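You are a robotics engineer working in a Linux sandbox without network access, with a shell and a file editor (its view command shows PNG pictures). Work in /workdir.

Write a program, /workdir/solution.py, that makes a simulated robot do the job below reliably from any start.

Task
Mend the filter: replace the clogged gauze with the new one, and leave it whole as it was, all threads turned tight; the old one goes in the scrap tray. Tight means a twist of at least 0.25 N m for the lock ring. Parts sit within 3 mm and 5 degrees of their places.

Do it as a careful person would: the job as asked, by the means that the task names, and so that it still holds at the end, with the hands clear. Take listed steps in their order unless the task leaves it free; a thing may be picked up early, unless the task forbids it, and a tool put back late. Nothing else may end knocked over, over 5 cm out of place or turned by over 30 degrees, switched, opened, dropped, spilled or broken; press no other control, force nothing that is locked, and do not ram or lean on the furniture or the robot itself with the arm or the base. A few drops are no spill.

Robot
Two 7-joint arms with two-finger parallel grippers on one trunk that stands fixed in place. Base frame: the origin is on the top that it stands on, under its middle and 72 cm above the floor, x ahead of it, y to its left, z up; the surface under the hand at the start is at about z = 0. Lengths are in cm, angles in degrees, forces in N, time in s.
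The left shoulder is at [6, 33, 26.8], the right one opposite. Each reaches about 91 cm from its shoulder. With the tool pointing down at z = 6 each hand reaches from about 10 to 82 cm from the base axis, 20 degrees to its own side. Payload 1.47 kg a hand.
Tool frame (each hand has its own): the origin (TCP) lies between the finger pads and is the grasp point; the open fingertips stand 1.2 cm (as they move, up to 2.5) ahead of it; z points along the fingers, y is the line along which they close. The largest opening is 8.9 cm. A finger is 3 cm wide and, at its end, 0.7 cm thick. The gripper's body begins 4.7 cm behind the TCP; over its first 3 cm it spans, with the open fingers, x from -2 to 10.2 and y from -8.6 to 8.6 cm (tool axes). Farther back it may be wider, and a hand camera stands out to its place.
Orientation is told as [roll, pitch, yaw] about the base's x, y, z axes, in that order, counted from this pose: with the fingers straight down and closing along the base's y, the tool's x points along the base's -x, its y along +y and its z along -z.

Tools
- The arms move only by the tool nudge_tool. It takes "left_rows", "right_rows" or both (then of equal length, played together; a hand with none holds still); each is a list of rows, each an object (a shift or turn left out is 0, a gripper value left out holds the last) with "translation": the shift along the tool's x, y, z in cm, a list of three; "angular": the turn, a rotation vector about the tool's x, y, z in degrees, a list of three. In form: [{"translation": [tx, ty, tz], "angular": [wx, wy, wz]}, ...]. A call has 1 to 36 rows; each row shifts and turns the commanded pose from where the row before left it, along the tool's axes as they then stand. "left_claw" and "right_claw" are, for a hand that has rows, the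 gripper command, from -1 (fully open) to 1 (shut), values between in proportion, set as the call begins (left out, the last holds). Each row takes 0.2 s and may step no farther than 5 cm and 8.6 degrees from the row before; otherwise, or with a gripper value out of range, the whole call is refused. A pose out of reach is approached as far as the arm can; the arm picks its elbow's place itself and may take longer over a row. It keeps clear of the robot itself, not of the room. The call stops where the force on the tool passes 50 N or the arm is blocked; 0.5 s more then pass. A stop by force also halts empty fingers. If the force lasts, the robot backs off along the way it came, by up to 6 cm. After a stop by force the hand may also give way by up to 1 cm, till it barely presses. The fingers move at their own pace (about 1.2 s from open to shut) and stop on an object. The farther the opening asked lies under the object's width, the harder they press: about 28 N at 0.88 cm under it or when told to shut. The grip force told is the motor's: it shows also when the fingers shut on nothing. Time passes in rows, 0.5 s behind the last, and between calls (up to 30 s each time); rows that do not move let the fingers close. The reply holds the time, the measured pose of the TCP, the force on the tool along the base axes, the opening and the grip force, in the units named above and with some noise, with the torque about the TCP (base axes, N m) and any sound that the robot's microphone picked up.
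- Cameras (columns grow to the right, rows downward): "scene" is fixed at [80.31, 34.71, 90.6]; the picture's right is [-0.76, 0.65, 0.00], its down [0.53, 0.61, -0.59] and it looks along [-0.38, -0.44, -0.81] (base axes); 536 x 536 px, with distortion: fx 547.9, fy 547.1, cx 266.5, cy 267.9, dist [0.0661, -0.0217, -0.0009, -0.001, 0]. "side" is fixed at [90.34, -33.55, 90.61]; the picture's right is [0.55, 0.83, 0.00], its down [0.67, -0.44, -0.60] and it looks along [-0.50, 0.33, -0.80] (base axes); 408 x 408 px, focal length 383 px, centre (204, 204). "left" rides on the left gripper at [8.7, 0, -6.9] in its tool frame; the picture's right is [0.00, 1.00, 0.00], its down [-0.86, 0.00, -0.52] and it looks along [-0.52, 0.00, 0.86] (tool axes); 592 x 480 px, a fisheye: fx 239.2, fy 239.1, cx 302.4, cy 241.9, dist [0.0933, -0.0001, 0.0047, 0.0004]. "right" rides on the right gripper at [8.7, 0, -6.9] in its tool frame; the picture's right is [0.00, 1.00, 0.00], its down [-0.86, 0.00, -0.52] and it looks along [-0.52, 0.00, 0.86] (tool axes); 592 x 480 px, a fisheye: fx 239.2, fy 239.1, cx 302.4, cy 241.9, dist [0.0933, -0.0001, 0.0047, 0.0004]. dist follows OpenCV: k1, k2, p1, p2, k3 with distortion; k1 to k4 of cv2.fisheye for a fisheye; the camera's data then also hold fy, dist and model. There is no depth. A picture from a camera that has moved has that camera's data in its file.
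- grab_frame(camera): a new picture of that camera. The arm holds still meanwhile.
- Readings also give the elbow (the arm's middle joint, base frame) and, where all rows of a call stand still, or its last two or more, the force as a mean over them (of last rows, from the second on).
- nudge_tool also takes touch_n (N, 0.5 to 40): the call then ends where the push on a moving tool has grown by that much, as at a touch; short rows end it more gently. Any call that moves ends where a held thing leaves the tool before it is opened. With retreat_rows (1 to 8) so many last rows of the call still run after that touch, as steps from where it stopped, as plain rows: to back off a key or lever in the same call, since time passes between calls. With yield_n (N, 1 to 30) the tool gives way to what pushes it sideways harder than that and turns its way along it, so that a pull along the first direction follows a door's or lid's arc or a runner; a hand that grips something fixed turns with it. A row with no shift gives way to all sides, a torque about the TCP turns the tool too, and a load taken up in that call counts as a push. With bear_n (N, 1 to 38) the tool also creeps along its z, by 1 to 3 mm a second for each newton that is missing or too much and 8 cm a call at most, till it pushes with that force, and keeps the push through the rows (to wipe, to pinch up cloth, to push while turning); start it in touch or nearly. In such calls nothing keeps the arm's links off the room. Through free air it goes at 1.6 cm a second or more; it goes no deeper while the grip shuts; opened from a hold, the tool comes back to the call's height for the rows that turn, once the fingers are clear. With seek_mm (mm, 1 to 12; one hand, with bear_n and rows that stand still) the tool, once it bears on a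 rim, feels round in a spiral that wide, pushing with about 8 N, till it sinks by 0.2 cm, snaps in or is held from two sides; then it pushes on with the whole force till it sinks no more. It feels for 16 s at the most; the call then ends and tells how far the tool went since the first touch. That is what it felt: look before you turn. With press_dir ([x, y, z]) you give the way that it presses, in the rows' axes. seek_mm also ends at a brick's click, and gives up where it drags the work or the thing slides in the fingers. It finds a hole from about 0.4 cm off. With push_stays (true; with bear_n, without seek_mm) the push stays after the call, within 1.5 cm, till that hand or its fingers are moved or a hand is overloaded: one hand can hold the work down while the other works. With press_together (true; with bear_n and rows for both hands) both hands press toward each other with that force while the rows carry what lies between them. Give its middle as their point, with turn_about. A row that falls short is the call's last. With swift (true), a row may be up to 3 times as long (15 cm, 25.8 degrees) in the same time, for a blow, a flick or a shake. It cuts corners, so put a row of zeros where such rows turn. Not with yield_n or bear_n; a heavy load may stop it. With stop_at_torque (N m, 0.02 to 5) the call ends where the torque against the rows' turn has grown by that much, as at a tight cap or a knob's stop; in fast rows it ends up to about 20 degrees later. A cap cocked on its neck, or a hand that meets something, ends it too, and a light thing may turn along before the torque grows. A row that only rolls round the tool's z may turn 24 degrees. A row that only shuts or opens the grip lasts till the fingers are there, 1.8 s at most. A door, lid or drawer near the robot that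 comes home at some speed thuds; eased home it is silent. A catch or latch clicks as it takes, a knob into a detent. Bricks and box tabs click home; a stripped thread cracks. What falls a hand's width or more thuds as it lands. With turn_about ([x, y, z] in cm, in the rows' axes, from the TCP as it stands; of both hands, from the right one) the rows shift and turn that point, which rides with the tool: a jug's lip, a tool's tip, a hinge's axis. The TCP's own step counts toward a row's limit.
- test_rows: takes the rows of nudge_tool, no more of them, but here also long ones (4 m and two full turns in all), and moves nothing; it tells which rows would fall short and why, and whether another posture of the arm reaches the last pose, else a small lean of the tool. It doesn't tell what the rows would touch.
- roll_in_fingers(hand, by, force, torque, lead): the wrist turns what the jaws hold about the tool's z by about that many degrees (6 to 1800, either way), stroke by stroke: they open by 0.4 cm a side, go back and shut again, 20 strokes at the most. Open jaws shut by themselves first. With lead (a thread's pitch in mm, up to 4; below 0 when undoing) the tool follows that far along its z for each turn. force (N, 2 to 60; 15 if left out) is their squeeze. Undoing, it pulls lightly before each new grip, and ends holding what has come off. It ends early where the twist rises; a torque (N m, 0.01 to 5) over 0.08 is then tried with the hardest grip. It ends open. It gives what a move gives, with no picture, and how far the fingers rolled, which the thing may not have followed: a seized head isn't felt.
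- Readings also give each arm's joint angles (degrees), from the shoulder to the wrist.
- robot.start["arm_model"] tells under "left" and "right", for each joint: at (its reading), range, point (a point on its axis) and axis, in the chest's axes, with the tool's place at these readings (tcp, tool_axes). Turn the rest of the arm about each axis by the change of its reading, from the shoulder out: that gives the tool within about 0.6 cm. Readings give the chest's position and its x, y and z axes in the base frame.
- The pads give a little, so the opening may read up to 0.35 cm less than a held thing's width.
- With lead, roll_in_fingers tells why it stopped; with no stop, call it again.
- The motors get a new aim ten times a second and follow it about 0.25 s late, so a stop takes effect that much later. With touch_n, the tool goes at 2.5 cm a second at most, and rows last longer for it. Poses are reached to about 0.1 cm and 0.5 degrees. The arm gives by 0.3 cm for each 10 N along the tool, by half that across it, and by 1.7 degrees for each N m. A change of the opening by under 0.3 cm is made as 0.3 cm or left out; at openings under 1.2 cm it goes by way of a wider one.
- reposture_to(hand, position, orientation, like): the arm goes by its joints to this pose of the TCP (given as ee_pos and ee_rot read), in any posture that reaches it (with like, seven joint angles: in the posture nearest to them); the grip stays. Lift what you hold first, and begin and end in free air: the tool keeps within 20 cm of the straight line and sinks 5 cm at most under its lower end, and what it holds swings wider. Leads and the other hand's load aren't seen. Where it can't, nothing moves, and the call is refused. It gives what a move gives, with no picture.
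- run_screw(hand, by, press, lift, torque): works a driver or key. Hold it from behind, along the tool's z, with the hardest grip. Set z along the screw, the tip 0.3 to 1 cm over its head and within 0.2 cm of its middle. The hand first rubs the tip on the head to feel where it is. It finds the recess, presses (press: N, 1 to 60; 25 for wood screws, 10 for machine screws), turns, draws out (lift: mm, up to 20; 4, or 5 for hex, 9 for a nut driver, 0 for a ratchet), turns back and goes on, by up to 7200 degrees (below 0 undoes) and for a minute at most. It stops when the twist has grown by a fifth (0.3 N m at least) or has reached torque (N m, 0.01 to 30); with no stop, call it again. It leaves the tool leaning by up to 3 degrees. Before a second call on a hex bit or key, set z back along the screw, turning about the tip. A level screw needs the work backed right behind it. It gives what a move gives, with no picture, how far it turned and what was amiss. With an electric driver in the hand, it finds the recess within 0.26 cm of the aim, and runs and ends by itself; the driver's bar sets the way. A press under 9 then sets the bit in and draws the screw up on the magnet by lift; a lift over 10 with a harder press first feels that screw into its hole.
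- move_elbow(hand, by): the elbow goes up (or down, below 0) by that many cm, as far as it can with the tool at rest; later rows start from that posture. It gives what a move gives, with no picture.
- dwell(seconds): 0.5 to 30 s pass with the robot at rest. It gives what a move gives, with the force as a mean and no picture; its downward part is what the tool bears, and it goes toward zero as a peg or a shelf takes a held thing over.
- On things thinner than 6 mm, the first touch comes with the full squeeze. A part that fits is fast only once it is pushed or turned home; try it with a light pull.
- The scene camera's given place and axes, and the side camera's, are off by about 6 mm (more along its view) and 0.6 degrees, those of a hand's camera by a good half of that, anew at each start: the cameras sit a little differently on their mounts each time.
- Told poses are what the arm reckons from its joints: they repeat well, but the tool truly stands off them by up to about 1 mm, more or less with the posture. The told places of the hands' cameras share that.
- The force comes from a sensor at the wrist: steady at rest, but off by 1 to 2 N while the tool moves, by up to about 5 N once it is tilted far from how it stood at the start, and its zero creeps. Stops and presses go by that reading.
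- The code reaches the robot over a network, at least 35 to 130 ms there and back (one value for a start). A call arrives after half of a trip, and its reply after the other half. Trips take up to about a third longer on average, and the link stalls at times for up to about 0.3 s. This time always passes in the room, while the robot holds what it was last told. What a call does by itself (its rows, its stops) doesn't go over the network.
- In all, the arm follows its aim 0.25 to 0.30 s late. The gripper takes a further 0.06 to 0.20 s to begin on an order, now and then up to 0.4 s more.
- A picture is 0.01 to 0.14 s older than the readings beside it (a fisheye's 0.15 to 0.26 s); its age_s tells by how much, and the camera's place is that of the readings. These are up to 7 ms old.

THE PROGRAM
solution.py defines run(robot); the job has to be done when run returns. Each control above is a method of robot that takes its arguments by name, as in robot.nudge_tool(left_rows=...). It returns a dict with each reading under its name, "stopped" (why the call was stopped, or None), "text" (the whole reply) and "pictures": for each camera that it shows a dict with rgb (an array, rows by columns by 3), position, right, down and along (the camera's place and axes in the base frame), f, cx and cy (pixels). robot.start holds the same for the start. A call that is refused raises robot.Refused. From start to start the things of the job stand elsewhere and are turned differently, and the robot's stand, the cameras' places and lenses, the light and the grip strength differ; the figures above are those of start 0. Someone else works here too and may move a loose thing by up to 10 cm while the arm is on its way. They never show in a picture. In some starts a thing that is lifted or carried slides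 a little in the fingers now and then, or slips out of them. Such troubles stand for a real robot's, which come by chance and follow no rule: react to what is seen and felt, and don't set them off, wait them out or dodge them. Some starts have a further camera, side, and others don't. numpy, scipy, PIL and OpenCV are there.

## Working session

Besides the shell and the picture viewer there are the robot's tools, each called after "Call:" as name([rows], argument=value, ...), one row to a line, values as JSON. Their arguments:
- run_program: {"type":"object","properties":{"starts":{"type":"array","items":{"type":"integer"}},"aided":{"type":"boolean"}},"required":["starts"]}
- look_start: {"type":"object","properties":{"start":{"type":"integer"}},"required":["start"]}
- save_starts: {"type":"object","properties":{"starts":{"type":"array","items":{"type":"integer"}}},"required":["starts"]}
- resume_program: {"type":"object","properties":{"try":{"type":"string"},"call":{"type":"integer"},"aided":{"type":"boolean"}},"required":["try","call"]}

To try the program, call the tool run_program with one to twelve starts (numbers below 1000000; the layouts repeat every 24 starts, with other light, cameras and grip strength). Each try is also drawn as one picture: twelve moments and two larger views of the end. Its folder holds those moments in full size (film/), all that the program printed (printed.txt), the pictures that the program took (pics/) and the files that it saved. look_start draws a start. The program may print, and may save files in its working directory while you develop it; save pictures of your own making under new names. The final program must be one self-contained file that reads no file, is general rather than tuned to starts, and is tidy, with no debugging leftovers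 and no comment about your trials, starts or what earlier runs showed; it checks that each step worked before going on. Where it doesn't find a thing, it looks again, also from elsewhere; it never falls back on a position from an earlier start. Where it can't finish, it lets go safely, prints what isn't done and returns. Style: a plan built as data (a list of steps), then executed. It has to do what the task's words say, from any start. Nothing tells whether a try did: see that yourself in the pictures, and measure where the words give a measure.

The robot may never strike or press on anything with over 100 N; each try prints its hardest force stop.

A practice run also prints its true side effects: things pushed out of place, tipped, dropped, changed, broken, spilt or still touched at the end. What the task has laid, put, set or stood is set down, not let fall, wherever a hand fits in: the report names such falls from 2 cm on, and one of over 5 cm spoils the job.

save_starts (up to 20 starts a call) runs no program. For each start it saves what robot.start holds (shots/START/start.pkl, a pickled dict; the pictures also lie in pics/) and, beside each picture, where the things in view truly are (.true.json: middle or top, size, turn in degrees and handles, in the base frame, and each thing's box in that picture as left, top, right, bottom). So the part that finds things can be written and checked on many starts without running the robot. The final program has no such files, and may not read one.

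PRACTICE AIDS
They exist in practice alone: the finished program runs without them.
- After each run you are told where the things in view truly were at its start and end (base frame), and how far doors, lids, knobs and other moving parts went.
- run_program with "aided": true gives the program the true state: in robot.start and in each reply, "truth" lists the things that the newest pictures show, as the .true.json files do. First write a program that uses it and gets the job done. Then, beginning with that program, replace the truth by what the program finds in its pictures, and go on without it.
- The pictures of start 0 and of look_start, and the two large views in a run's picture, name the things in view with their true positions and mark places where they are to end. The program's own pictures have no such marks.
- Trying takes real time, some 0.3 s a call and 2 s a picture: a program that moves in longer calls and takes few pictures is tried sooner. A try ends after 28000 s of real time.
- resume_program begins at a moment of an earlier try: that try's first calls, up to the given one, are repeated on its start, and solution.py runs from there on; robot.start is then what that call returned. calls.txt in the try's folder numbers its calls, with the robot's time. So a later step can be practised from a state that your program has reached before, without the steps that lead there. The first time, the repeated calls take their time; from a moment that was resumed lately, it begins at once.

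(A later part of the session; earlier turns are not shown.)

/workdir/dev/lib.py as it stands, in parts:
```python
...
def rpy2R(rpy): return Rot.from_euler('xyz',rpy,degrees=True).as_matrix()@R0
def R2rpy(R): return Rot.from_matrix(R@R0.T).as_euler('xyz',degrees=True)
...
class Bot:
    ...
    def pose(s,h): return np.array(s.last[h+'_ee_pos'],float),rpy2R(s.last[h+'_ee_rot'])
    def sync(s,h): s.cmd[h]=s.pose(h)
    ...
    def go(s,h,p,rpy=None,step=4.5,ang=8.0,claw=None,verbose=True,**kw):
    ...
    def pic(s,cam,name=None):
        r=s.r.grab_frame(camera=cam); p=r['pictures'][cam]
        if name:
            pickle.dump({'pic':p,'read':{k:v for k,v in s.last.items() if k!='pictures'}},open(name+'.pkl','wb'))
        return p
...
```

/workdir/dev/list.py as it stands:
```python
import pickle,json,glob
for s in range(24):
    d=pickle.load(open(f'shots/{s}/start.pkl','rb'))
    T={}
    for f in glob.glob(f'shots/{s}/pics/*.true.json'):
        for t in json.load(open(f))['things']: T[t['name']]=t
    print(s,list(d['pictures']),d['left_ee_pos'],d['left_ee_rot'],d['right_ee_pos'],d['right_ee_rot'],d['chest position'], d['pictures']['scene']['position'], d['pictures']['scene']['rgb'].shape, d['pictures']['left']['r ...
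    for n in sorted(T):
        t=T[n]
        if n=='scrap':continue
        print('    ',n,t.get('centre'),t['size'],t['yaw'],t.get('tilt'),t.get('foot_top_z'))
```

```bash
cd /workdir; python3 dev/list.py; python3 -c "
import pickle
s=pickle.load(open('shots/0/start.pkl','rb'))
print(s.keys())
import json
print(json.dumps(s['arm_model'],indent=0,default=str)[:3000].replace('\n',' '))
print(s['text'])
"
```

```text
0 ['scene', 'right', 'left', 'side'] [38.49, 7.34, 42.71] [0.0, 0.0, 0.0] [32.66, -32.97, 35.67] [-0.1, 0.0, 0.1] [0.01, 0.0, 26.78] [80.31 34.71 90.6 ] (536, 536, 3) (480, 592, 3) fisheye fisheye
     filter canister [41.0, -15.0, 11.3] [5.0, 5.0, 7.8] 90.0 0 [7.4, 15.2]
     gauze [50.5, -20.4, 2.9] [2.9, 2.9, 5.8] -143.0 0 [0.0, 5.8]
     leaflet [20.0, 4.4, 13.3] [42.0, 19.3, 26.5] 100.0 0 [0.0, 26.5]
     lock ring [41.0, -15.0, 7.3] [5.9, 5.9, 2.3] 90.0 0 [6.2, 8.5]
     magnet rod [41.0, -15.0, 13.9] [2.4, 2.4, 6.1] 90.0 0 [10.8, 16.9]
     magnet stand [37.0, -39.0, 1.5] [4.8, 4.8, 3.0] 90.0 0 [0.0, 3.0]
     scrap tray [45.6, 16.0, 1.3] [14.0, 11.0, 2.5] 111.0 0 [0.0, 2.5]
1 ['scene', 'right', 'left', 'side'] [39.08, -2.87, 37.54] [-0.1, -0.1, 0.0] [34.88, -47.69, 39.14] [0.0, 0.0, 0.0] [0.01, 0.0, 26.8] [-27.49  33.95  91.27] (536, 536, 3) (480, 592, 3) fisheye fisheye
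     filter canister [9.0, -15.0, 11.3] [5.0, 5.0, 7.8] -90.0 0 [7.4, 15.2]
     gauze [1.8, 22.9, 2.9] [2.9, 2.9, 5.8] 109.0 0 [0.0, 5.8]
     leaflet [35.1, -24.2, 13.3] [42.0, 19.3, 26.5] -83.0 0 [0.0, 26.5]
     lock ring [9.0, -15.0, 7.3] [5.9, 5.9, 2.3] -90.0 0 [6.2, 8.5]
     magnet rod [9.0, -15.0, 13.9] [2.4, 2.4, 6.1] -90.0 0 [10.8, 16.9]
     scrap tray [15.5, -47.1, 1.3] [14.0, 11.0, 2.5] -90.0 0 [0.0, 2.5]
2 ['scene', 'right', 'left', 'side'] [39.17, -0.82, 42.16] [0.0, 0.0, 0.0] [40.78, -47.31, 37.46] [0.0, -0.1, 0.0] [-0.0, -0.0, 26.8] [83.82 30.88 89.3 ] (536, 536, 3) (480, 592, 3) fisheye fisheye
     filter canister [41.0, -15.0, 11.3] [5.0, 5.0, 7.8] 90.0 0 [7.4, 15.2]
     gauze [39.8, -47.0, 2.9] [2.9, 2.9, 5.8] -76.0 0 [0.0, 5.8]
     leaflet [20.9, 0.8, 13.3] [42.0, 19.3, 26.5] 95.0 0 [0.0, 26.5]
     lock ring [41.0, -15.0, 7.3] [5.9, 5.9, 2.3] 90.0 0 [6.2, 8.5]
     magnet rod [41.0, -15.0, 13.9] [2.4, 2.4, 6.1] 90.0 0 [10.8, 16.9]
     magnet stand [37.0, -39.0, 1.5] [4.8, 4.8, 3.0] 90.0 0 [0.0, 3.0]
     scrap tray [42.7, 12.5, 1.3] [14.0, 11.0, 2.5] 117.0 0 [0.0, 2.5]
3 ['scene', 'right', 'left', 'side'] [38.56, -6.9, 37.03] [0.0, 0.0, 0.0] [35.41, -50.45, 34.92] [0.0, -0.1, 0.0] [0.0, 0.01, 26.8] [79.17 35.59 66.18] (536, 536, 3) (480, 592, 3) fisheye fisheye
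     filter canister [21.0, -15.0, 11.3] [5.0, 5.0, 7.8] 90.0 0 [7.4, 15.2]
     gauze [30.5, -31.3, 2.9] [2.9, 2.9, 5.8] 86.0 0 [0.0, 5.8]
     lock ring [21.0, -15.0, 7.3] [5.9, 5.9, 2.3] 90.0 0 [6.2, 8.5]
     magnet rod [21.0, -15.0, 13.9] [2.4, 2.4, 6.1] 90.0 0 [10.8, 16.9]
     magnet stand [17.0, -39.0, 1.5] [4.8, 4.8, 3.0] 90.0 0 [0.0, 3.0]
4 ['scene', 'right', 'left', 'side'] [29.51, 42.04, 43.6] [0.0, 0.0, 0.1] [31.66, 5.15, 36.82] [0.0, 0.0, 0.0] [-0.01, 0.0, 26.81] [61.88 89.97 78.07] (536, 536, 3) (480, 592, 3) fisheye fisheye
     filter canister [21.0, 25.0, 11.3] [5.0, 5.0, 7.8] 90.0 0 [7.4, 15.2]
     gauze [34.3, 9.5, 2.9] [2.9, 2.9, 5.8] -62.0 0 [0.0, 5.8]
     lock ring [21.0, 25.0, 7.3] [5.9, 5.9, 2.3] 90.0 0 [6.2, 8.5]
     magnet rod [21.0, 25.0, 13.9] [2.4, 2.4, 6.1] 90.0 0 [10.8, 16.9]
     magnet stand [17.0, 1.0, 1.5] [4.8, 4.8, 3.0] 90.0 0 [0.0, 3.0]
     scrap tray [21.6, 52.0, 1.3] [14.0, 11.0, 2.5] 83.0 0 [0.0, 2.5]
5 ['scene', 'right', 'left', 'side'] [38.93, -3.98, 30.69] [0.0, 0.1, 0.0] [30.04, -44.16, 40.78] [0.0, 0.0, 0.0] [-0.01, -0.01, 26.79] [-44.94  71.18 132.36] (536, 536, 3) (480, 592, 3) fisheye fisheye
     filter canister [9.0, -15.0, 11.3] [5.0, 5.0, 7.8] -90.0 0 [7.4, 15.2]
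     gauze [16.5, -10.2, 2.9] [2.9, 2.9, 5.8] 75.0 0 [0.0, 5.8]
     leaflet [35.7, -26.4, 13.3] [42.0, 19.3, 26.5] -101.0 0 [0.0, 26.5]
     lock ring [9.0, -15.0, 7.3] [5.9, 5.9, 2.3] -90.0 0 [6.2, 8.5]
     magnet rod [9.0, -15.0, 13.9] [2.4, 2.4, 6.1] -90.0 0 [10.8, 16.9]
     magnet stand [13.0, 9.0, 1.5] [4.8, 4.8, 3.0] -90.0 0 [0.0, 3.0]
6 ['scene', 'right', 'left', 'side'] [39.04, 2.73, 41.18] [0.0, 0.0, 0.0] [31.61, -23.09, 37.07] [0.0, 0.0, 0.0] [-0.0, -0.01, 26.82] [74.06 61.04 62.86] (536, 536, 3) (480, 592, 3) fisheye fisheye
     filter canister [41.0, -15.0, 11.3] [5.0, 5.0, 7.8] 90.0 0 [7.4, 15.2]
     gauze [33.1, -25.9, 2.9] [2.9, 2.9, 5.8] -55.0 0 [0.0, 5.8]
     leaflet [18.6, 4.2, 13.3] [42.0, 19.3, 26.5] 92.0 0 [0.0, 26.5]
     lock ring [41.0, -15.0, 7.3] [5.9, 5.9, 2.3] 90.0 0 [6.2, 8.5]
     magnet rod [41.0, -15.0, 13.9] [2.4, 2.4, 6.1] 90.0 0 [10.8, 16.9]
     magnet stand [37.0, -39.0, 1.5] [4.8, 4.8, 3.0] 90.0 0 [0.0, 3.0]
     scrap tray [38.6, 12.6, 1.3] [14.0, 11.0, 2.5] 112.0 0 [0.0, 2.5]
7 ['scene', 'right', 'left', 'side'] [32.63, 44.17, 38.56] [0.0, 0.0, 0.0] [31.83, 3.77, 38.51] [0.1, 0.0, -0.2] [-0.01, 0.01, 26.79] [ 39.71 -40.28  77.65] (536, 536, 3) (480, 592, 3) fisheye fisheye
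     filter canister [16.0, 10.0, 11.3] [5.0, 5.0, 7.8] 90.0 0 [7.4, 15.2]
     gauze [13.3, -3.6, 2.9] [2.9, 2.9, 5.8] -60.0 0 [0.0, 5.8]
     lock ring [16.0, 10.0, 7.3] [5.9, 5.9, 2.3] 90.0 0 [6.2, 8.5]
     magnet rod [16.0, 10.0, 13.9] [2.4, 2.4, 6.1] 90.0 0 [10.8, 16.9]
     scrap tray [21.5, 33.7, 1.3] [14.0, 11.0, 2.5] 104.0 0 [0.0, 2.5]
8 ['scene', 'right', 'left', 'side'] [38.59, -6.35, 34.57] [0.0, 0.1, 0.0] [42.45, -44.12, 38.87] [-0.1, -0.1, 0.1] [0.0, 0.0, 26.8] [-10.72  -2.78  77.79] (536, 536, 3) (480, 592, 3) fisheye fisheye
     filter canister [9.0, -15.0, 11.3] [5.0, 5.0, 7.8] -90.0 0 [7.4, 15.2]
     gauze [9.0, 19.6, 2.9] [2.9, 2.9, 5.8] -135.0 0 [0.0, 5.8]
     leaflet [32.6, -29.2, 13.3] [42.0, 19.3, 26.5] -82.0 0 [0.0, 26.5]
     lock ring [9.0, -15.0, 7.3] [5.9, 5.9, 2.3] -90.0 0 [6.2, 8.5]
     magnet rod [9.0, -15.0, 13.9] [2.4, 2.4, 6.1] -90.0 0 [10.8, 16.9]
     magnet stand [13.0, 9.0, 1.5] [4.8, 4.8, 3.0] -90.0 0 [0.0, 3.0]
9 ['scene', 'right', 'left', 'side'] [46.26, 0.68, 35.66] [0.0, 0.0, 0.0] [41.38, -46.79, 35.97] [0.0, 0.0, 0.0] [-0.01, 0.01, 26.79] [ 87.1  -74.69 120.33] (536, 536, 3) (480, 592, 3) fisheye fisheye
     filter canister [41.0, -15.0, 11.3] [5.0, 5.0, 7.8] 90.0 0 [7.4, 15.2]
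     gauze [42.5, -46.1, 2.9] [2.9, 2.9, 5.8] 109.0 0 [0.0, 5.8]
     leaflet [20.1, -1.4, 13.3] [42.0, 19.3, 26.5] 85.0 0 [0.0, 26.5]
     lock ring [41.0, -15.0, 7.3] [5.9, 5.9, 2.3] 90.0 0 [6.2, 8.5]
     magnet rod [41.0, -15.0, 13.9] [2.4, 2.4, 6.1] 90.0 0 [10.8, 16.9]
     magnet stand [37.0, -39.0, 1.5] [4.8, 4.8, 3.0] 90.0 0 [0.0, 3.0]
     scrap tray [45.8, 9.1, 1.3] [14.0, 11.0, 2.5] 100.0 0 [0.0, 2.5]
10 ['scene', 'right', 'left', 'side'] [31.87, 3.64, 36.8] [0.2, 0.0, 0.0] [28.24, -27.1, 41.98] [0.1, 0.3, -0.1] [0.01, -0.0, 26.81] [ 87.93 -47.62  77.47] (536, 536, 3) (480, 592, 3) fisheye fisheye
     filter canister [41.0, -15.0, 11.3] [5.0, 5.0, 7.8] 90.0 0 [7.4, 15.2]
     gauze [39.0, -29.1, 2.9] [2.9, 2.9, 5.8] 138.0 0 [0.0, 5.8]
     leaflet [23.0, 7.6, 13.3] [42.0, 19.3, 26.5] 90.0 0 [0.0, 26.5]
     lock ring [41.0, -15.0, 7.3] [5.9, 5.9, 2.3] 90.0 0 [6.2, 8.5]
     magnet rod [41.0, -15.0, 13.9] [2.4, 2.4, 6.1] 90.0 0 [10.8, 16.9]
     magnet stand [37.0, -39.0, 1.5] [4.8, 4.8, 3.0] 90.0 0 [0.0, 3.0]
     scrap tray [43.2, 11.5, 1.3] [14.0, 11.0, 2.5] 62.0 0 [0.0, 2.5]
11 ['scene', 'right', 'left', 'side'] [37.84, 9.97, 35.1] [0.0, 0.0, -0.1] [38.58, -25.53, 35.0] [0.1, 0.0, 0.0] [0.0, -0.01, 26.81] [79.15 64.98 85.69] (536, 536, 3) (480, 592, 3) fisheye fisheye
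     filter canister [41.0, -5.0, 11.3] [5.0, 5.0, 7.8] 90.0 0 [7.4, 15.2]
     gauze [37.0, -37.7, 2.9] [2.9, 2.9, 5.8] 18.0 0 [0.0, 5.8]
     leaflet [23.8, 26.8, 13.3] [42.0, 19.3, 26.5] 94.0 0 [0.0, 26.5]
     lock ring [41.0, -5.0, 7.3] [5.9, 5.9, 2.3] 90.0 0 [6.2, 8.5]
     magnet rod [41.0, -5.0, 13.9] [2.4, 2.4, 6.1] 90.0 0 [10.8, 16.9]
     magnet stand [37.0, -29.0, 1.5] [4.8, 4.8, 3.0] 90.0 0 [0.0, 3.0]
     scrap tray [47.5, 28.9, 1.3] [14.0, 11.0, 2.5] 92.0 0 [0.0, 2.5]
12 ['scene', 'right', 'left', 'side'] [35.49, 47.54, 40.83] [0.0, 0.1, -0.1] [31.9, 3.03, 37.5] [0.0, 0.0, -0.1] [-0.0, 0.0, 26.78] [-10.39   3.11  78.15] (536, 536, 3) (480, 592, 3) fisheye fisheye
     filter canister [16.0, 20.0, 11.3] [5.0, 5.0, 7.8] 90.0 0 [7.4, 15.2]
     gauze [21.0, -4.9, 2.9] [2.9, 2.9, 5.8] -67.0 0 [0.0, 5.8]
     lock ring [16.0, 20.0, 7.3] [5.9, 5.9, 2.3] 90.0 0 [6.2, 8.5]
     magnet rod [16.0, 20.0, 13.9] [2.4, 2.4, 6.1] 90.0 0 [10.8, 16.9]
     magnet stand [12.0, -4.0, 1.5] [4.8, 4.8, 3.0] 90.0 0 [0.0, 3.0]
     scrap tray [18.4, 45.7, 1.3] [14.0, 11.0, 2.5] 72.0 0 [0.0, 2.5]
13 ['scene', 'right', 'left', 'side'] [32.83, 42.51, 35.27] [0.0, 0.0, 0.0] [39.09, 2.3, 36.61] [0.0, 0.0, -0.1] [0.01, 0.01, 26.81] [-23.93 -24.13  75.05] (536, 536, 3) (480, 592, 3) fisheye fisheye
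     filter canister [16.0, 20.0, 11.3] [5.0, 5.0, 7.8] 90.0 0 [7.4, 15.2]
     gauze [14.5, 4.4, 2.9] [2.9, 2.9, 5.8] 113.0 0 [0.0, 5.8]
     lock ring [16.0, 20.0, 7.3] [5.9, 5.9, 2.3] 90.0 0 [6.2, 8.5]
     magnet rod [16.0, 20.0, 13.9] [2.4, 2.4, 6.1] 90.0 0 [10.8, 16.9]
     magnet stand [12.0, -4.0, 1.5] [4.8, 4.8, 3.0] 90.0 0 [0.0, 3.0]
     scrap tray [12.4, 51.6, 1.3] [14.0, 11.0, 2.5] 92.0 0 [0.0, 2.5]
14 ['scene', 'right', 'left', 'side'] [33.59, 50.32, 41.22] [0.0, 0.0, 0.0] [39.03, 3.18, 35.5] [0.0, 0.0, 0.0] [0.0, 0.0, 26.8] [83.6  53.74 82.75] (536, 536, 3) (480, 592, 3) fisheye fisheye
     filter canister [11.0, 15.0, 11.3] [5.0, 5.0, 7.8] 90.0 0 [7.4, 15.2]
     gauze [21.9, -28.6, 2.9] [2.9, 2.9, 5.8] -142.0 0 [0.0, 5.8]
     lock ring [11.0, 15.0, 7.3] [5.9, 5.9, 2.3] 90.0 0 [6.2, 8.5]
     magnet rod [11.0, 15.0, 13.9] [2.4, 2.4, 6.1] 90.0 0 [10.8, 16.9]
15 ['scene', 'right', 'left', 'side'] [31.85, -3.27, 39.38] [-0.1, 0.0, 0.0] [35.97, -39.43, 33.8] [0.0, 0.0, 0.1] [0.0, 0.01, 26.79] [-10.94  -4.52  78.47] (536, 536, 3) (480, 592, 3) fisheye fisheye
     filter canister [9.0, -15.0, 11.3] [5.0, 5.0, 7.8] -90.0 0 [7.4, 15.2]
     gauze [6.2, 5.7, 2.9] [2.9, 2.9, 5.8] 1.0 0 [0.0, 5.8]
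     leaflet [31.8, -48.2, 13.3] [42.0, 19.3, 26.5] -84.0 0 [0.0, 26.5]
     lock ring [9.0, -15.0, 7.3] [5.9, 5.9, 2.3] -90.0 0 [6.2, 8.5]
     magnet rod [9.0, -15.0, 13.9] [2.4, 2.4, 6.1] -90.0 0 [10.8, 16.9]
     magnet stand [13.0, 9.0, 1.5] [4.8, 4.8, 3.0] -90.0 0 [0.0, 3.0]
16 ['scene', 'right', 'left', 'side'] [38.99, 3.63, 30.73] [0.0, 0.0, 0.0] [32.54, -37.07, 41.65] [0.1, 0.1, 0.1] [0.01, 0.01, 26.8] [112.47  72.56  89.16] (536, 536, 3) (480, 592, 3) fisheye fisheye
     filter canister [41.0, -15.0, 11.3] [5.0, 5.0, 7.8] 90.0 0 [7.4, 15.2]
     gauze [54.0, -56.5, 2.9] [2.9, 2.9, 5.8] 173.0 0 [0.0, 5.8]
     leaflet [19.9, 1.2, 13.3] [42.0, 19.3, 26.5] 103.0 0 [0.0, 26.5]
     lock ring [41.0, -15.0, 7.3] [5.9, 5.9, 2.3] 90.0 0 [6.2, 8.5]
     magnet rod [41.0, -15.0, 13.9] [2.4, 2.4, 6.1] 90.0 0 [10.8, 16.9]
     magnet stand [37.0, -39.0, 1.5] [4.8, 4.8, 3.0] 90.0 0 [0.0, 3.0]
     scrap tray [43.5, 9.3, 1.3] [14.0, 11.0, 2.5] 94.0 0 [0.0, 2.5]
17 ['scene', 'right', 'left', 'side'] [32.46, 47.61, 37.4] [0.0, 0.0, 0.0] [43.38, -32.96, 35.73] [0.0, 0.0, 0.1] [0.01, 0.01, 26.8] [-40.51 -39.31  93.14] (536, 536, 3) (480, 592, 3) fisheye fisheye
     filter canister [9.0, 15.0, 11.3] [5.0, 5.0, 7.8] -90.0 0 [7.4, 15.2]
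     gauze [4.2, 49.7, 2.9] [2.9, 2.9, 5.8] 86.0 0 [0.0, 5.8]
     leaflet [38.3, -2.2, 13.3] [42.0, 19.3, 26.5] -107.0 0 [0.0, 26.5]
     lock ring [9.0, 15.0, 7.3] [5.9, 5.9, 2.3] -90.0 0 [6.2, 8.5]
     magnet rod [9.0, 15.0, 13.9] [2.4, 2.4, 6.1] -90.0 0 [10.8, 16.9]
     magnet stand [13.0, 39.0, 1.5] [4.8, 4.8, 3.0] -90.0 0 [0.0, 3.0]
18 ['scene', 'right', 'left', 'side'] [37.5, 11.23, 42.45] [0.0, 0.0, -0.1] [35.31, -16.91, 38.07] [0.0, 0.0, 0.0] [0.0, 0.02, 26.81] [94.01 57.37 79.75] (536, 536, 3) (480, 592, 3) fisheye fisheye
     filter canister [41.0, -5.0, 11.3] [5.0, 5.0, 7.8] 90.0 0 [7.4, 15.2]
     gauze [34.2, -22.5, 2.9] [2.9, 2.9, 5.8] -5.0 0 [0.0, 5.8]
     leaflet [23.0, 23.9, 13.3] [42.0, 19.3, 26.5] 88.0 0 [0.0, 26.5]
     lock ring [41.0, -5.0, 7.3] [5.9, 5.9, 2.3] 90.0 0 [6.2, 8.5]
     magnet rod [41.0, -5.0, 13.9] [2.4, 2.4, 6.1] 90.0 0 [10.8, 16.9]
     magnet stand [37.0, -29.0, 1.5] [4.8, 4.8, 3.0] 90.0 0 [0.0, 3.0]
19 ['scene', 'right', 'left', 'side'] [38.96, -4.06, 30.65] [0.0, 0.0, 0.1] [42.17, -50.36, 42.83] [0.0, -0.1, 0.0] [-0.01, -0.01, 26.82] [-12.47  -4.61  77.67] (536, 536, 3) (480, 592, 3) fisheye fisheye
     filter canister [9.0, -15.0, 11.3] [5.0, 5.0, 7.8] -90.0 0 [7.4, 15.2]
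     gauze [1.7, 8.6, 2.9] [2.9, 2.9, 5.8] 93.0 0 [0.0, 5.8]
     leaflet [31.9, -32.4, 13.3] [42.0, 19.3, 26.5] -77.0 0 [0.0, 26.5]
     lock ring [9.0, -15.0, 7.3] [5.9, 5.9, 2.3] -90.0 0 [6.2, 8.5]
     magnet rod [9.0, -15.0, 13.9] [2.4, 2.4, 6.1] -90.0 0 [10.8, 16.9]
     magnet stand [13.0, 9.0, 1.5] [4.8, 4.8, 3.0] -90.0 0 [0.0, 3.0]
20 ['scene', 'right', 'left', 'side'] [29.56, 44.46, 39.74] [0.0, 0.0, 0.0] [31.75, 4.29, 39.41] [0.0, 0.0, 0.0] [0.01, 0.0, 26.8] [-10.79   3.4   77.99] (536, 536, 3) (480, 592, 3) fisheye fisheye
     filter canister [11.0, 10.0, 11.3] [5.0, 5.0, 7.8] 90.0 0 [7.4, 15.2]
     gauze [22.1, -3.3, 2.9] [2.9, 2.9, 5.8] -66.0 0 [0.0, 5.8]
     lock ring [11.0, 10.0, 7.3] [5.9, 5.9, 2.3] 90.0 0 [6.2, 8.5]
     magnet rod [11.0, 10.0, 13.9] [2.4, 2.4, 6.1] 90.0 0 [10.8, 16.9]
     scrap tray [11.2, 49.0, 1.3] [14.0, 11.0, 2.5] 96.0 0 [0.0, 2.5]
21 ['scene', 'right', 'left', 'side'] [32.79, 46.43, 36.35] [0.0, 0.0, 0.0] [38.95, 4.35, 34.1] [0.1, -0.1, 0.0] [-0.01, -0.01, 26.79] [ 51.1  -50.31  66.76] (536, 536, 3) (480, 592, 3) fisheye fisheye
     filter canister [6.0, 15.0, 11.3] [5.0, 5.0, 7.8] 90.0 0 [7.4, 15.2]
     gauze [3.4, -16.8, 2.9] [2.9, 2.9, 5.8] 86.0 0 [0.0, 5.8]
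     lock ring [6.0, 15.0, 7.3] [5.9, 5.9, 2.3] 90.0 0 [6.2, 8.5]
     magnet rod [6.0, 15.0, 13.9] [2.4, 2.4, 6.1] 90.0 0 [10.8, 16.9]
22 ['scene', 'right', 'left', 'side'] [41.61, 49.9, 33.51] [0.0, 0.0, 0.0] [31.94, 2.9, 42.03] [0.0, 0.0, -0.1] [-0.01, -0.0, 26.8] [-10.21   3.38  78.41] (536, 536, 3) (480, 592, 3) fisheye fisheye
     filter canister [16.0, 20.0, 11.3] [5.0, 5.0, 7.8] 90.0 0 [7.4, 15.2]
     gauze [30.0, 4.1, 2.9] [2.9, 2.9, 5.8] -32.0 0 [0.0, 5.8]
     lock ring [16.0, 20.0, 7.3] [5.9, 5.9, 2.3] 90.0 0 [6.2, 8.5]
     magnet rod [16.0, 20.0, 13.9] [2.4, 2.4, 6.1] 90.0 0 [10.8, 16.9]
     scrap tray [20.8, 41.4, 1.3] [14.0, 11.0, 2.5] 97.0 0 [0.0, 2.5]
23 ['scene', 'right', 'left', 'side'] [35.41, 38.4, 40.13] [0.0, 0.0, 0.0] [39.09, 2.02, 40.87] [0.0, 0.0, 0.0] [0.01, 0.01, 26.81] [-10.41   3.39  78.26] (536, 536, 3) (480, 592, 3) fisheye fisheye
     filter canister [16.0, 20.0, 11.3] [5.0, 5.0, 7.8] 90.0 0 [7.4, 15.2]
     gauze [24.4, -0.1, 2.9] [2.9, 2.9, 5.8] -1.0 0 [0.0, 5.8]
     lock ring [16.0, 20.0, 7.3] [5.9, 5.9, 2.3] 90.0 0 [6.2, 8.5]
     magnet rod [16.0, 20.0, 13.9] [2.4, 2.4, 6.1] 90.0 0 [10.8, 16.9]
     scrap tray [17.4, 47.1, 1.3] [14.0, 11.0, 2.5] 72.0 0 [0.0, 2.5]
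dict_keys(['stopped', 'text', 't', 'left_ee_pos', 'left_ee_rot', 'left_contact_force', 'left_torque', 'left_width', 'left_finger_force', 'left_joint angles', 'left_elbow', 'right_ee_pos', 'right_ee_rot', 'right_contact_force', 'right_torque', 'right_width', 'right_finger_force', 'right_joint angles', 'right_elbow', 'chest position', 'chest axes', 'pictures', 'arm_model'])
{ "left": { "at": [ 33.48, -9.49, 4.21, 94.26, 0.69, 95.15, -142.3 ], "range": [ [ -175.0, 175.0 ], [ -116.0, 118.0 ], [ -175.0, 175.0 ], [ -3.0, 181.0 ], [ -175.0, 175.0 ], [ -95.0, 178.0 ], [ -175.0, 175.0 ] ], "point": [ [ 6.0, 33.0, 0.0 ], [ 6.0, 33.0, 0.0 ], [ 1.97, 35.66, 28.9 ], [ 6.07, 32.5, 29.77 ], [ 32.44, 12.0, 40.59 ], [ 32.44, 12.0, 40.59 ], [ 38.47, 7.35, 30.9 ] ], "axis": [ [ 0.0, 0.0, -1.0 ], [ 0.5516, 0.8341, 0.0 ], [ 0.1375, -0.091, -0.9863 ], [ 0.6105, 0.792, 0.0121 ], [ -0.7881, 0.6089, -0.0907 ], [ 0.6114, 0.7914, 0.0001 ], [ -0.0008, 0.0004, 1.0 ] ], "slides": [ false, false, false, false, false, false, false ], "tcp": [ 38.48, 7.34, 15.92 ], "tool_axes": [ [ -1.0, -0.0002, -0.0008 ], [ -0.0002, 1.0, -0.0004 ], [ 0.0008, -0.0004, -1.0 ] ] }, "right": { "at": [ 57.19, -53.25, -31.47, 128.59, -25.12, 99.31, -147.33 ], "range": [ [ -175.0, 175.0 ], [ -116.0, 118.0 ], [ -175.0, 175.0 ], [ -3.0, 181.0 ], [ -175.0, 175.0 ], [ -95.0, 178.0 ], [ -175.0, 175.0 ] ], "point": [ [ 6.0, -33.0, 0.0 ], [ 6.0, -33.0, 0.0 ], [ -6.72, -52.73, 17.53 ], [ -2.97, -51.97, 21.12 ], [ 26.28, -37.04, 33.57 ], [ 26.28, -37.04, 33.57 ], [ 32.67, -32.94, 23.86 ] ], "axis": [ [ 0.0, 0.0, 1.0 ], [ -0.8405, 0.5419, 0.0 ], [ -0.4342, -0.6734, 0.5983 ], [ -0.5476, 0.7247, 0.4183 ], [ 0.8299, 0.5341, 0.1611 ], [ -0.5411, 0.841, -0.0007 ], [ -0.0003, -0.001, -1.0 ] ], "slides": [ false, false, false, false, false,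 false, false ], "tcp": [ 32.67, -32.96, 8.88 ], "tool_axes": [ [ -1.0, -0.0015, 0.0003 ], [ -0.0015, 1.0, -0.001 ], [ -0.0003, -0.001, -1.0 ] ] } }
t: 0.0
left_ee_pos: [38.49, 7.34, 42.71]
left_ee_rot: [0.0, 0.0, 0.0]
left_contact_force: [-0.1, -0.2, 0.0]
left_torque: [0.02, -0.01, 0.0]
left_width: 8.88
left_finger_force: 0.1
left_joint angles: [33.5, -9.5, 4.2, 94.3, 0.7, 95.2, -142.3]
left_elbow: [6.11, 32.51, 56.62]
right_ee_pos: [32.66, -32.97, 35.67]
right_ee_rot: [-0.1, 0.0, 0.1]
right_contact_force: [-0.1, 0.1, -0.1]
right_torque: [-0.02, -0.02, 0.0]
right_width: 8.88
right_finger_force: 0.0
right_joint angles: [57.2, -53.3, -31.5, 128.6, -25.1, 99.3, -147.3]
right_elbow: [-3.0, -51.99, 47.89]
chest position: [0.01, 0.0, 26.78]
chest axes: [[1.0, 0.0, 0.0], [0.0, 1.0, 0.0], [0.0, 0.0, 1.0]]
```

```bash
cd /workdir; cat dev/tile.py; python3 dev/tile.py view/a.png 4 0.8 shots/1/pics/*scene.png shots/1/pics/*side.png shots/1/pics/*left.png shots/1/pics/*right.png shots/21/pics/*scene.png shots/21/pics/*side.png shots/21/pics/*left.png shots/21/pics/*right.png shots/17/pics/*scene.png shots/17/pics/*side.png shots/17/pics/*left.png shots/17/pics/*right.png; ls shots/1/pics; cat shots/1/pics/*scene.true.json | head -80
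```

```text
import sys,cv2,numpy as np
# tile.py out cols scale files...
out=sys.argv[1]; c=int(sys.argv[2]); sc=float(sys.argv[3]); fs=sys.argv[4:]
ims=[]
for f in fs:
    im=cv2.imread(f); im=cv2.resize(im,None,fx=sc,fy=sc,interpolation=cv2.INTER_CUBIC if sc>1 else cv2.INTER_AREA)
    cv2.putText(im,f.split('/')[-1],(5,20),0,0.6,(0,255,255),2); ims.append(im)
H=max(i.shape[0] for i in ims);W=max(i.shape[1] for i in ims)
ims=[cv2.copyMakeBorder(i,0,H-i.shape[0],0,W-i.shape[1],0) for i in ims]
while len(ims)%c: ims.append(np.zeros_like(ims[0]))
cv2.imwrite(out,np.vstack([np.hstack(ims[i:i+c]) for i in range(0,len(ims),c)]))
000_left.json
000_left.png
000_left.true.json
000_right.json
000_right.png
000_right.true.json
000_scene.json
000_scene.png
000_scene.true.json
000_side.json
000_side.png
000_side.true.json
{"time_s": 0.0, "things": [{"name": "gauze", "centre": [1.8, 22.9, 2.9], "size": [2.9, 2.9, 5.8], "yaw": 109.0, "tilt": 0, "foot_top_z": [0.0, 5.8], "box": [169, 423, 188, 448]}, {"name": "filter canister", "centre": [9.0, -15.0, 11.3], "size": [5.0, 5.0, 7.8], "yaw": -90.0, "tilt": 0, "foot_top_z": [7.4, 15.2], "box": [256, 255, 275, 286]}, {"name": "magnet rod", "centre": [9.0, -15.0, 13.9], "size": [2.4, 2.4, 6.1], "yaw": -90.0, "tilt": 0, "foot_top_z": [10.8, 16.9], "box": [260, 252, 271, 265]}, {"name": "lock ring", "centre": [9.0, -15.0, 7.3], "size": [5.9, 5.9, 2.3], "yaw": -90.0, "tilt": 0, "foot_top_z": [6.2, 8.5], "box": [253, 272, 278, 294]}, {"name": "scrap", "top": [15.5, -47.1, 0.4], "size": [13.4, 10.4], "yaw": -90.0}, {"name": "leaflet", "centre": [35.1, -24.2, 13.3], "size": [42.0, 19.3, 26.5], "yaw": -83.0, "tilt": 0, "foot_top_z": [0.0, 26.5], "box": [123, 105, 276, 297]}, {"name": "scrap tray", "centre": [15.5, -47.1, 1.3], "size": [14.0, 11.0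, 2.5], "yaw": -90.0, "tilt": 0, "foot_top_z": [0.0, 2.5], "box": [287, 204, 305, 228]}]}
```

View /workdir/view/a.png

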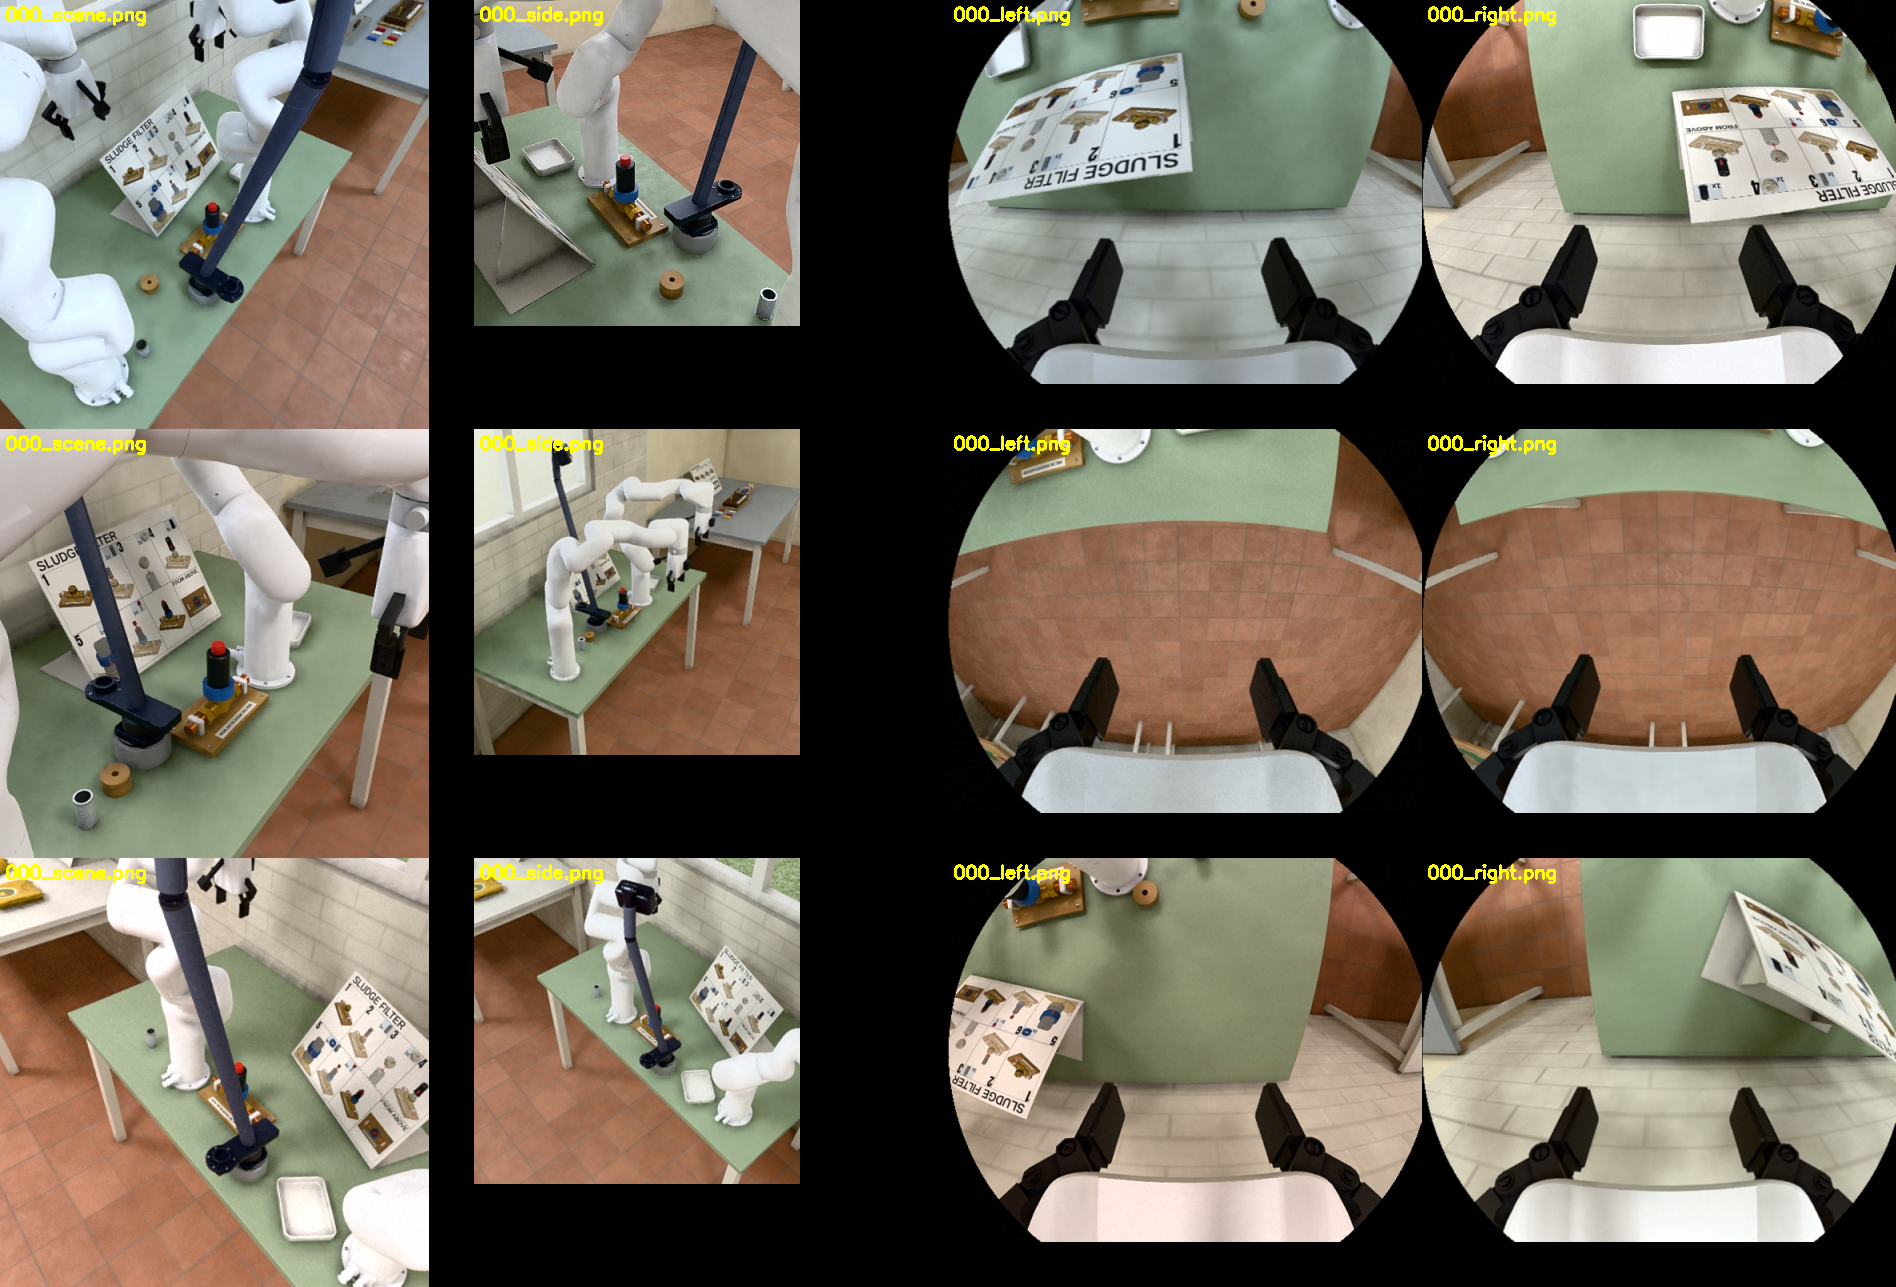

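```bash
cd /workdir; cat > dev/fkcheck.py <<'EOF'
import pickle,numpy as np
from scipy.spatial.transform import Rotation as Rot
np.set_printoptions(precision=3,suppress=True,linewidth=150)
for s in (0,1,5):
    d=pickle.load(open(f'shots/{s}/start.pkl','rb'))
    for h in ('left','right'):
        m=d['arm_model'][h]
        P=np.array(m['point']);A=np.array(m['axis']);t=np.array(m['tcp']);T=np.array(m['tool_axes']).T
        for j in range(7):
            R=Rot.from_rotvec(-A[j]/np.linalg.norm(A[j])*np.radians(m['at'][j])).as_matrix()
            c=P[j].copy()
            P[j+1:]=(P[j+1:]-c)@R.T+c;A[j+1:]=A[j+1:]@R.T;t=R@(t-c)+c;T=R@T
        print(s,h);print(np.c_[P,A]);print(t);print(T)
EOF
python3 dev/fkcheck.py | head -60; cat runs/018_start0/calls.txt | tail -5; ls runs/018_start0 runs/018_start0/film
```

```text
0 left
[[ 6.    33.     0.     0.     0.    -1.   ]
 [ 6.    33.     0.    -0.     1.     0.   ]
 [ 6.002 32.996 29.301  0.    -0.    -1.   ]
 [11.251 33.007 29.307 -0.     1.     0.   ]
 [ 3.505 33.    63.552 -0.     0.    -1.   ]
 [ 3.505 33.    63.552 -0.     1.    -0.   ]
 [-4.1   33.005 73.249 -0.    -0.    -1.   ]]
[-4.101 33.01  88.229]
[[-1.  0.  0.]
 [-0. -1.  0.]
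 [ 0.  0.  1.]]
0 right
[[  6.    -33.      0.      0.      0.      1.   ]
 [  6.    -33.      0.      0.      1.      0.   ]
 [  6.    -33.001  29.298  -0.      0.      1.   ]
 [ 11.247 -33.002  29.306   0.      1.     -0.   ]
 [  3.493 -32.991  63.56   -0.      0.      1.   ]
 [  3.493 -32.991  63.56   -0.      1.      0.   ]
 [ -4.107 -32.994  73.264  -0.      0.      1.   ]]
[ -4.103 -32.989  88.244]
[[-1.  0. -0.]
 [-0. -1.  0.]
 [-0.  0.  1.]]
1 left
[[ 6.    33.     0.     0.     0.    -1.   ]
 [ 6.    33.     0.     0.     1.     0.   ]
 [ 6.004 32.999 29.302  0.     0.    -1.   ]
 [11.246 33.002 29.306  0.     1.    -0.   ]
 [ 3.493 33.004 63.555  0.    -0.    -1.   ]
 [ 3.493 33.004 63.555  0.     1.    -0.   ]
 [-4.107 33.005 73.263  0.    -0.    -1.   ]]
[-4.105 33.013 88.233]
[[-1. -0. -0.]
 [ 0. -1.  0.]
 [-0.  0.  1.]]
1 right
[[  6.    -33.      0.      0.      0.      1.   ]
 [  6.    -33.      0.     -0.      1.      0.   ]
 [  6.006 -33.     29.299   0.      0.      1.   ]
 [ 11.254 -33.003  29.303  -0.      1.     -0.   ]
 [  3.513 -32.999  63.555   0.      0.      1.   ]
 [  3.513 -32.999  63.555  -0.      1.     -0.   ]
 [ -4.082 -33.003  73.25   -0.      0.      1.   ]]
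[ -4.078 -33.004  88.23 ]
[[-1.  0. -0.]
 [-0. -1.  0.]
 [-0.  0.  1.]]
5 left
[[ 6.    33.     0.     0.     0.    -1.   ]
 [ 6.    33.     0.     0.     1.     0.   ]
 [ 5.997 32.994 29.303  0.     0.    -1.   ]
 [11.246 33.005 29.308 -0.     1.     0.   ]
 [ 3.499 32.999 63.555  0.    -0.    -1.   ]
 [ 3.499 32.999 63.555 -0.     1.    -0.   ]
 [-4.1   33.    73.256  0.    -0.    -1.   ]]
[-4.098 33.01  88.236]
[[-1.  0. -0.]
 [-0. -1.  0.]
 [-0.  0.  1.]]
480 630.6 s grab_frame
481 631.4 s nudge_tool
482 631.5 s grab_frame
483 632.4 s nudge_tool
484 632.5 s grab_frame
runs/018_start0:
calls.txt
film
film.png
pics
printed.txt
solution.py

runs/018_start0/film:
00_587s.png
01_587s.png
02_587s.png
03_613s.png
04_613s.png
05_613s.png
06_613s.png
07_613s.png
08_613s.png
09_633s.png
10_633s.png
11_633s.png
```

```bash
mkdir -p /workdir/src; cd /workdir; cat > dev/kin0.py <<'EOF'
def turn(axis, deg):
    a=np.radians(deg)[:,None,None]
    K=np.array([[0,-axis[2],axis[1]],[axis[2],0,-axis[0]],[-axis[1],axis[0],0]])
    return np.eye(3)+np.sin(a)*K+(1-np.cos(a))*(K@K)
class Arm:
    def __init__(s,start,hand):
        m=start['arm_model'][hand]
        P=np.array(m['point'],float);A=np.array(m['axis'],float);t=np.array(m['tcp'],float);T=np.array(m['tool_axes'],float).T
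        A/=np.linalg.norm(A,axis=1)[:,None]
        for j in range(7):
            R=turn(A[j],np.array([-m['at'][j]]))[0]; c=P[j].copy()
            P[j+1:]=(P[j+1:]-c)@R.T+c;A[j+1:]=A[j+1:]@R.T;t=R@(t-c)+c;T=R@T
        c=np.array(start['chest position'],float)
        s.P,s.A,s.t,s.T=P+c,A,t+c,Rot.from_matrix(T).as_matrix()
        s.lo,s.hi=np.array(m['range'],float).T
        s.mirror=np.sign(A[0,2])
    def links(s,q):
        q=np.atleast_2d(q);N=len(q)
        Rs=np.empty((N,8,3,3));ts=np.zeros((N,8,3));Rs[:,0]=np.eye(3)
        for j in range(7):
            R=turn(s.A[j],q[:,j]);t=s.P[j]-R@s.P[j]
            Rs[:,j+1]=Rs[:,j]@R;ts[:,j+1]=ts[:,j]+np.einsum('nij,nj->ni',Rs[:,j],t)
        return Rs,ts
    def fk(s,q,jac=False):
        Rs,ts=s.links(q)
        p=Rs[:,7]@s.t+ts[:,7];R=Rs[:,7]@s.T
        if not jac: return p,R
        a=np.einsum('njab,jb->nja',Rs[:,:7],s.A);c=np.einsum('njab,jb->nja',Rs[:,:7],s.P)+ts[:,:7]
        J=np.concatenate([np.cross(a,p[:,None]-c),a*30],2).transpose(0,2,1)
        return p,R,J
    def ik(s,q,p,R,n=30):
        q=np.atleast_2d(q).astype(float).copy()
        for i in range(n):
            pp,RR,J=s.fk(q,True)
            e=np.concatenate([p-pp,30*Rot.from_matrix(R@RR.transpose(0,2,1)).as_rotvec()],1)
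            err=np.linalg.norm(e,axis=1)
            if err.max()<1e-3: break
            e*=np.minimum(1,15/np.maximum(err,1e-9))[:,None]
            d=np.einsum('nji,nj->ni',J,np.linalg.solve(J@J.transpose(0,2,1)+(0.05+np.minimum(err,15))[:,None,None]*np.eye(6),e[...,None])[...,0])
            q=np.clip(q+np.degrees(d),s.lo+1,s.hi-1)
        return q,err
EOF
cat > dev/mk.sh <<'EOF'
cd /workdir; cat dev/lib.py dev/kin0.py $1 > solution.py
EOF
cat > dev/e16.py <<'EOF'
def run(robot):
    b=Bot(robot); A={h:Arm(robot.start,h) for h in('left','right')}
    log=[]
    def Q(h): return np.array(b.last[h+'_joint angles'])
    def snap(cams):
        for c in cams:
            log.append({'pic':b.pic(c),'cam':c,'ql':Q('left'),'qr':Q('right')})
    def mv(h,q):
        q=np.array(q,float);p,R=A[h].fk(q);q0=Q(h);t0=b.last['t']
        try:
            r=robot.reposture_to(hand=h,position=p[0].tolist(),orientation=R2rpy(R[0]).tolist(),like=q.tolist()); b.last=r;b.sync(h)
            print('mv',h,q.round(1),'dq',np.abs(q-q0).max().round(1),'dp',np.linalg.norm(p[0]-A[h].fk(q0)[0][0]).round(1),'dt',round(r['t']-t0,2),'qerr',(Q(h)-q).round(1),'perr',(b.pose(h)[0]-p[0]).round(2),'fk',(A[h].fk(Q(h))[0][0]-b.pose(h)[0]).round(2),r['stopped'],[l for l in r['text'].split('\n') if not l.startswith(('t:','left_','right_','chest'))])
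        except robot.Refused as e: print('refused',h,q,e)
    snap(['scene','side'])
    h='right'
    for q in [[0,-20,0,100,0,120,0],[0,-20,0,100,0,120,-170],[0,-20,0,100,0,120,170],[0,-20,0,100,0,120,160],[0,0,0,90,0,90,0],[10,10,0,60,0,50,0],[-30,10,0,60,0,50,0],[-30,20,60,70,-20,60,0],[30,20,-60,70,20,60,0],[-30,20,60,70,-20,60,0],[0,0,0,60,0,60,90],[-90,0,0,60,0,60,90],[0,0,0,60,0,60,90]]:
        mv(h,q); snap(['scene','side'])
    # nudge model
    rec=[]
    def nd(h,p,rpy,**k):
        q0=Q(h);c0=b.cmd[h];b.go(h,p,rpy,verbose=False,**k);rec.append((h,q0,c0,b.cmd[h],Q(h)));print(q0,'->',Q(h),b.last['stopped'])
    for q in [[0,0,0,60,0,60,140],[-30,20,60,70,-20,60,140],[10,40,0,90,0,50,140],[0,-40,0,30,0,70,140]]:
        p,R=A[h].fk(np.array(q,float));p=p[0];yaw=R2rpy(R[0])[2]
        q,e=A[h].ik(q,p,rpy2R([0,0,yaw]));mv(h,q[0])
        for d in (90,180,270,180,90,0): nd(h,p,[0,0,yaw+d])
        nd(h,p+[0,0,10],[0,0,yaw]);nd(h,p,[0,0,yaw]);nd(h,p+[10,0,0],[0,0,yaw]);nd(h,p+[10,-10,0],[0,0,yaw]);nd(h,p,[0,0,yaw]);nd(h,p,[0,40,yaw]);nd(h,p,[0,0,yaw])
    pickle.dump((log,rec),open('log.pkl','wb'))
EOF
sh dev/mk.sh dev/e16.py
```

```text
(no output)
```

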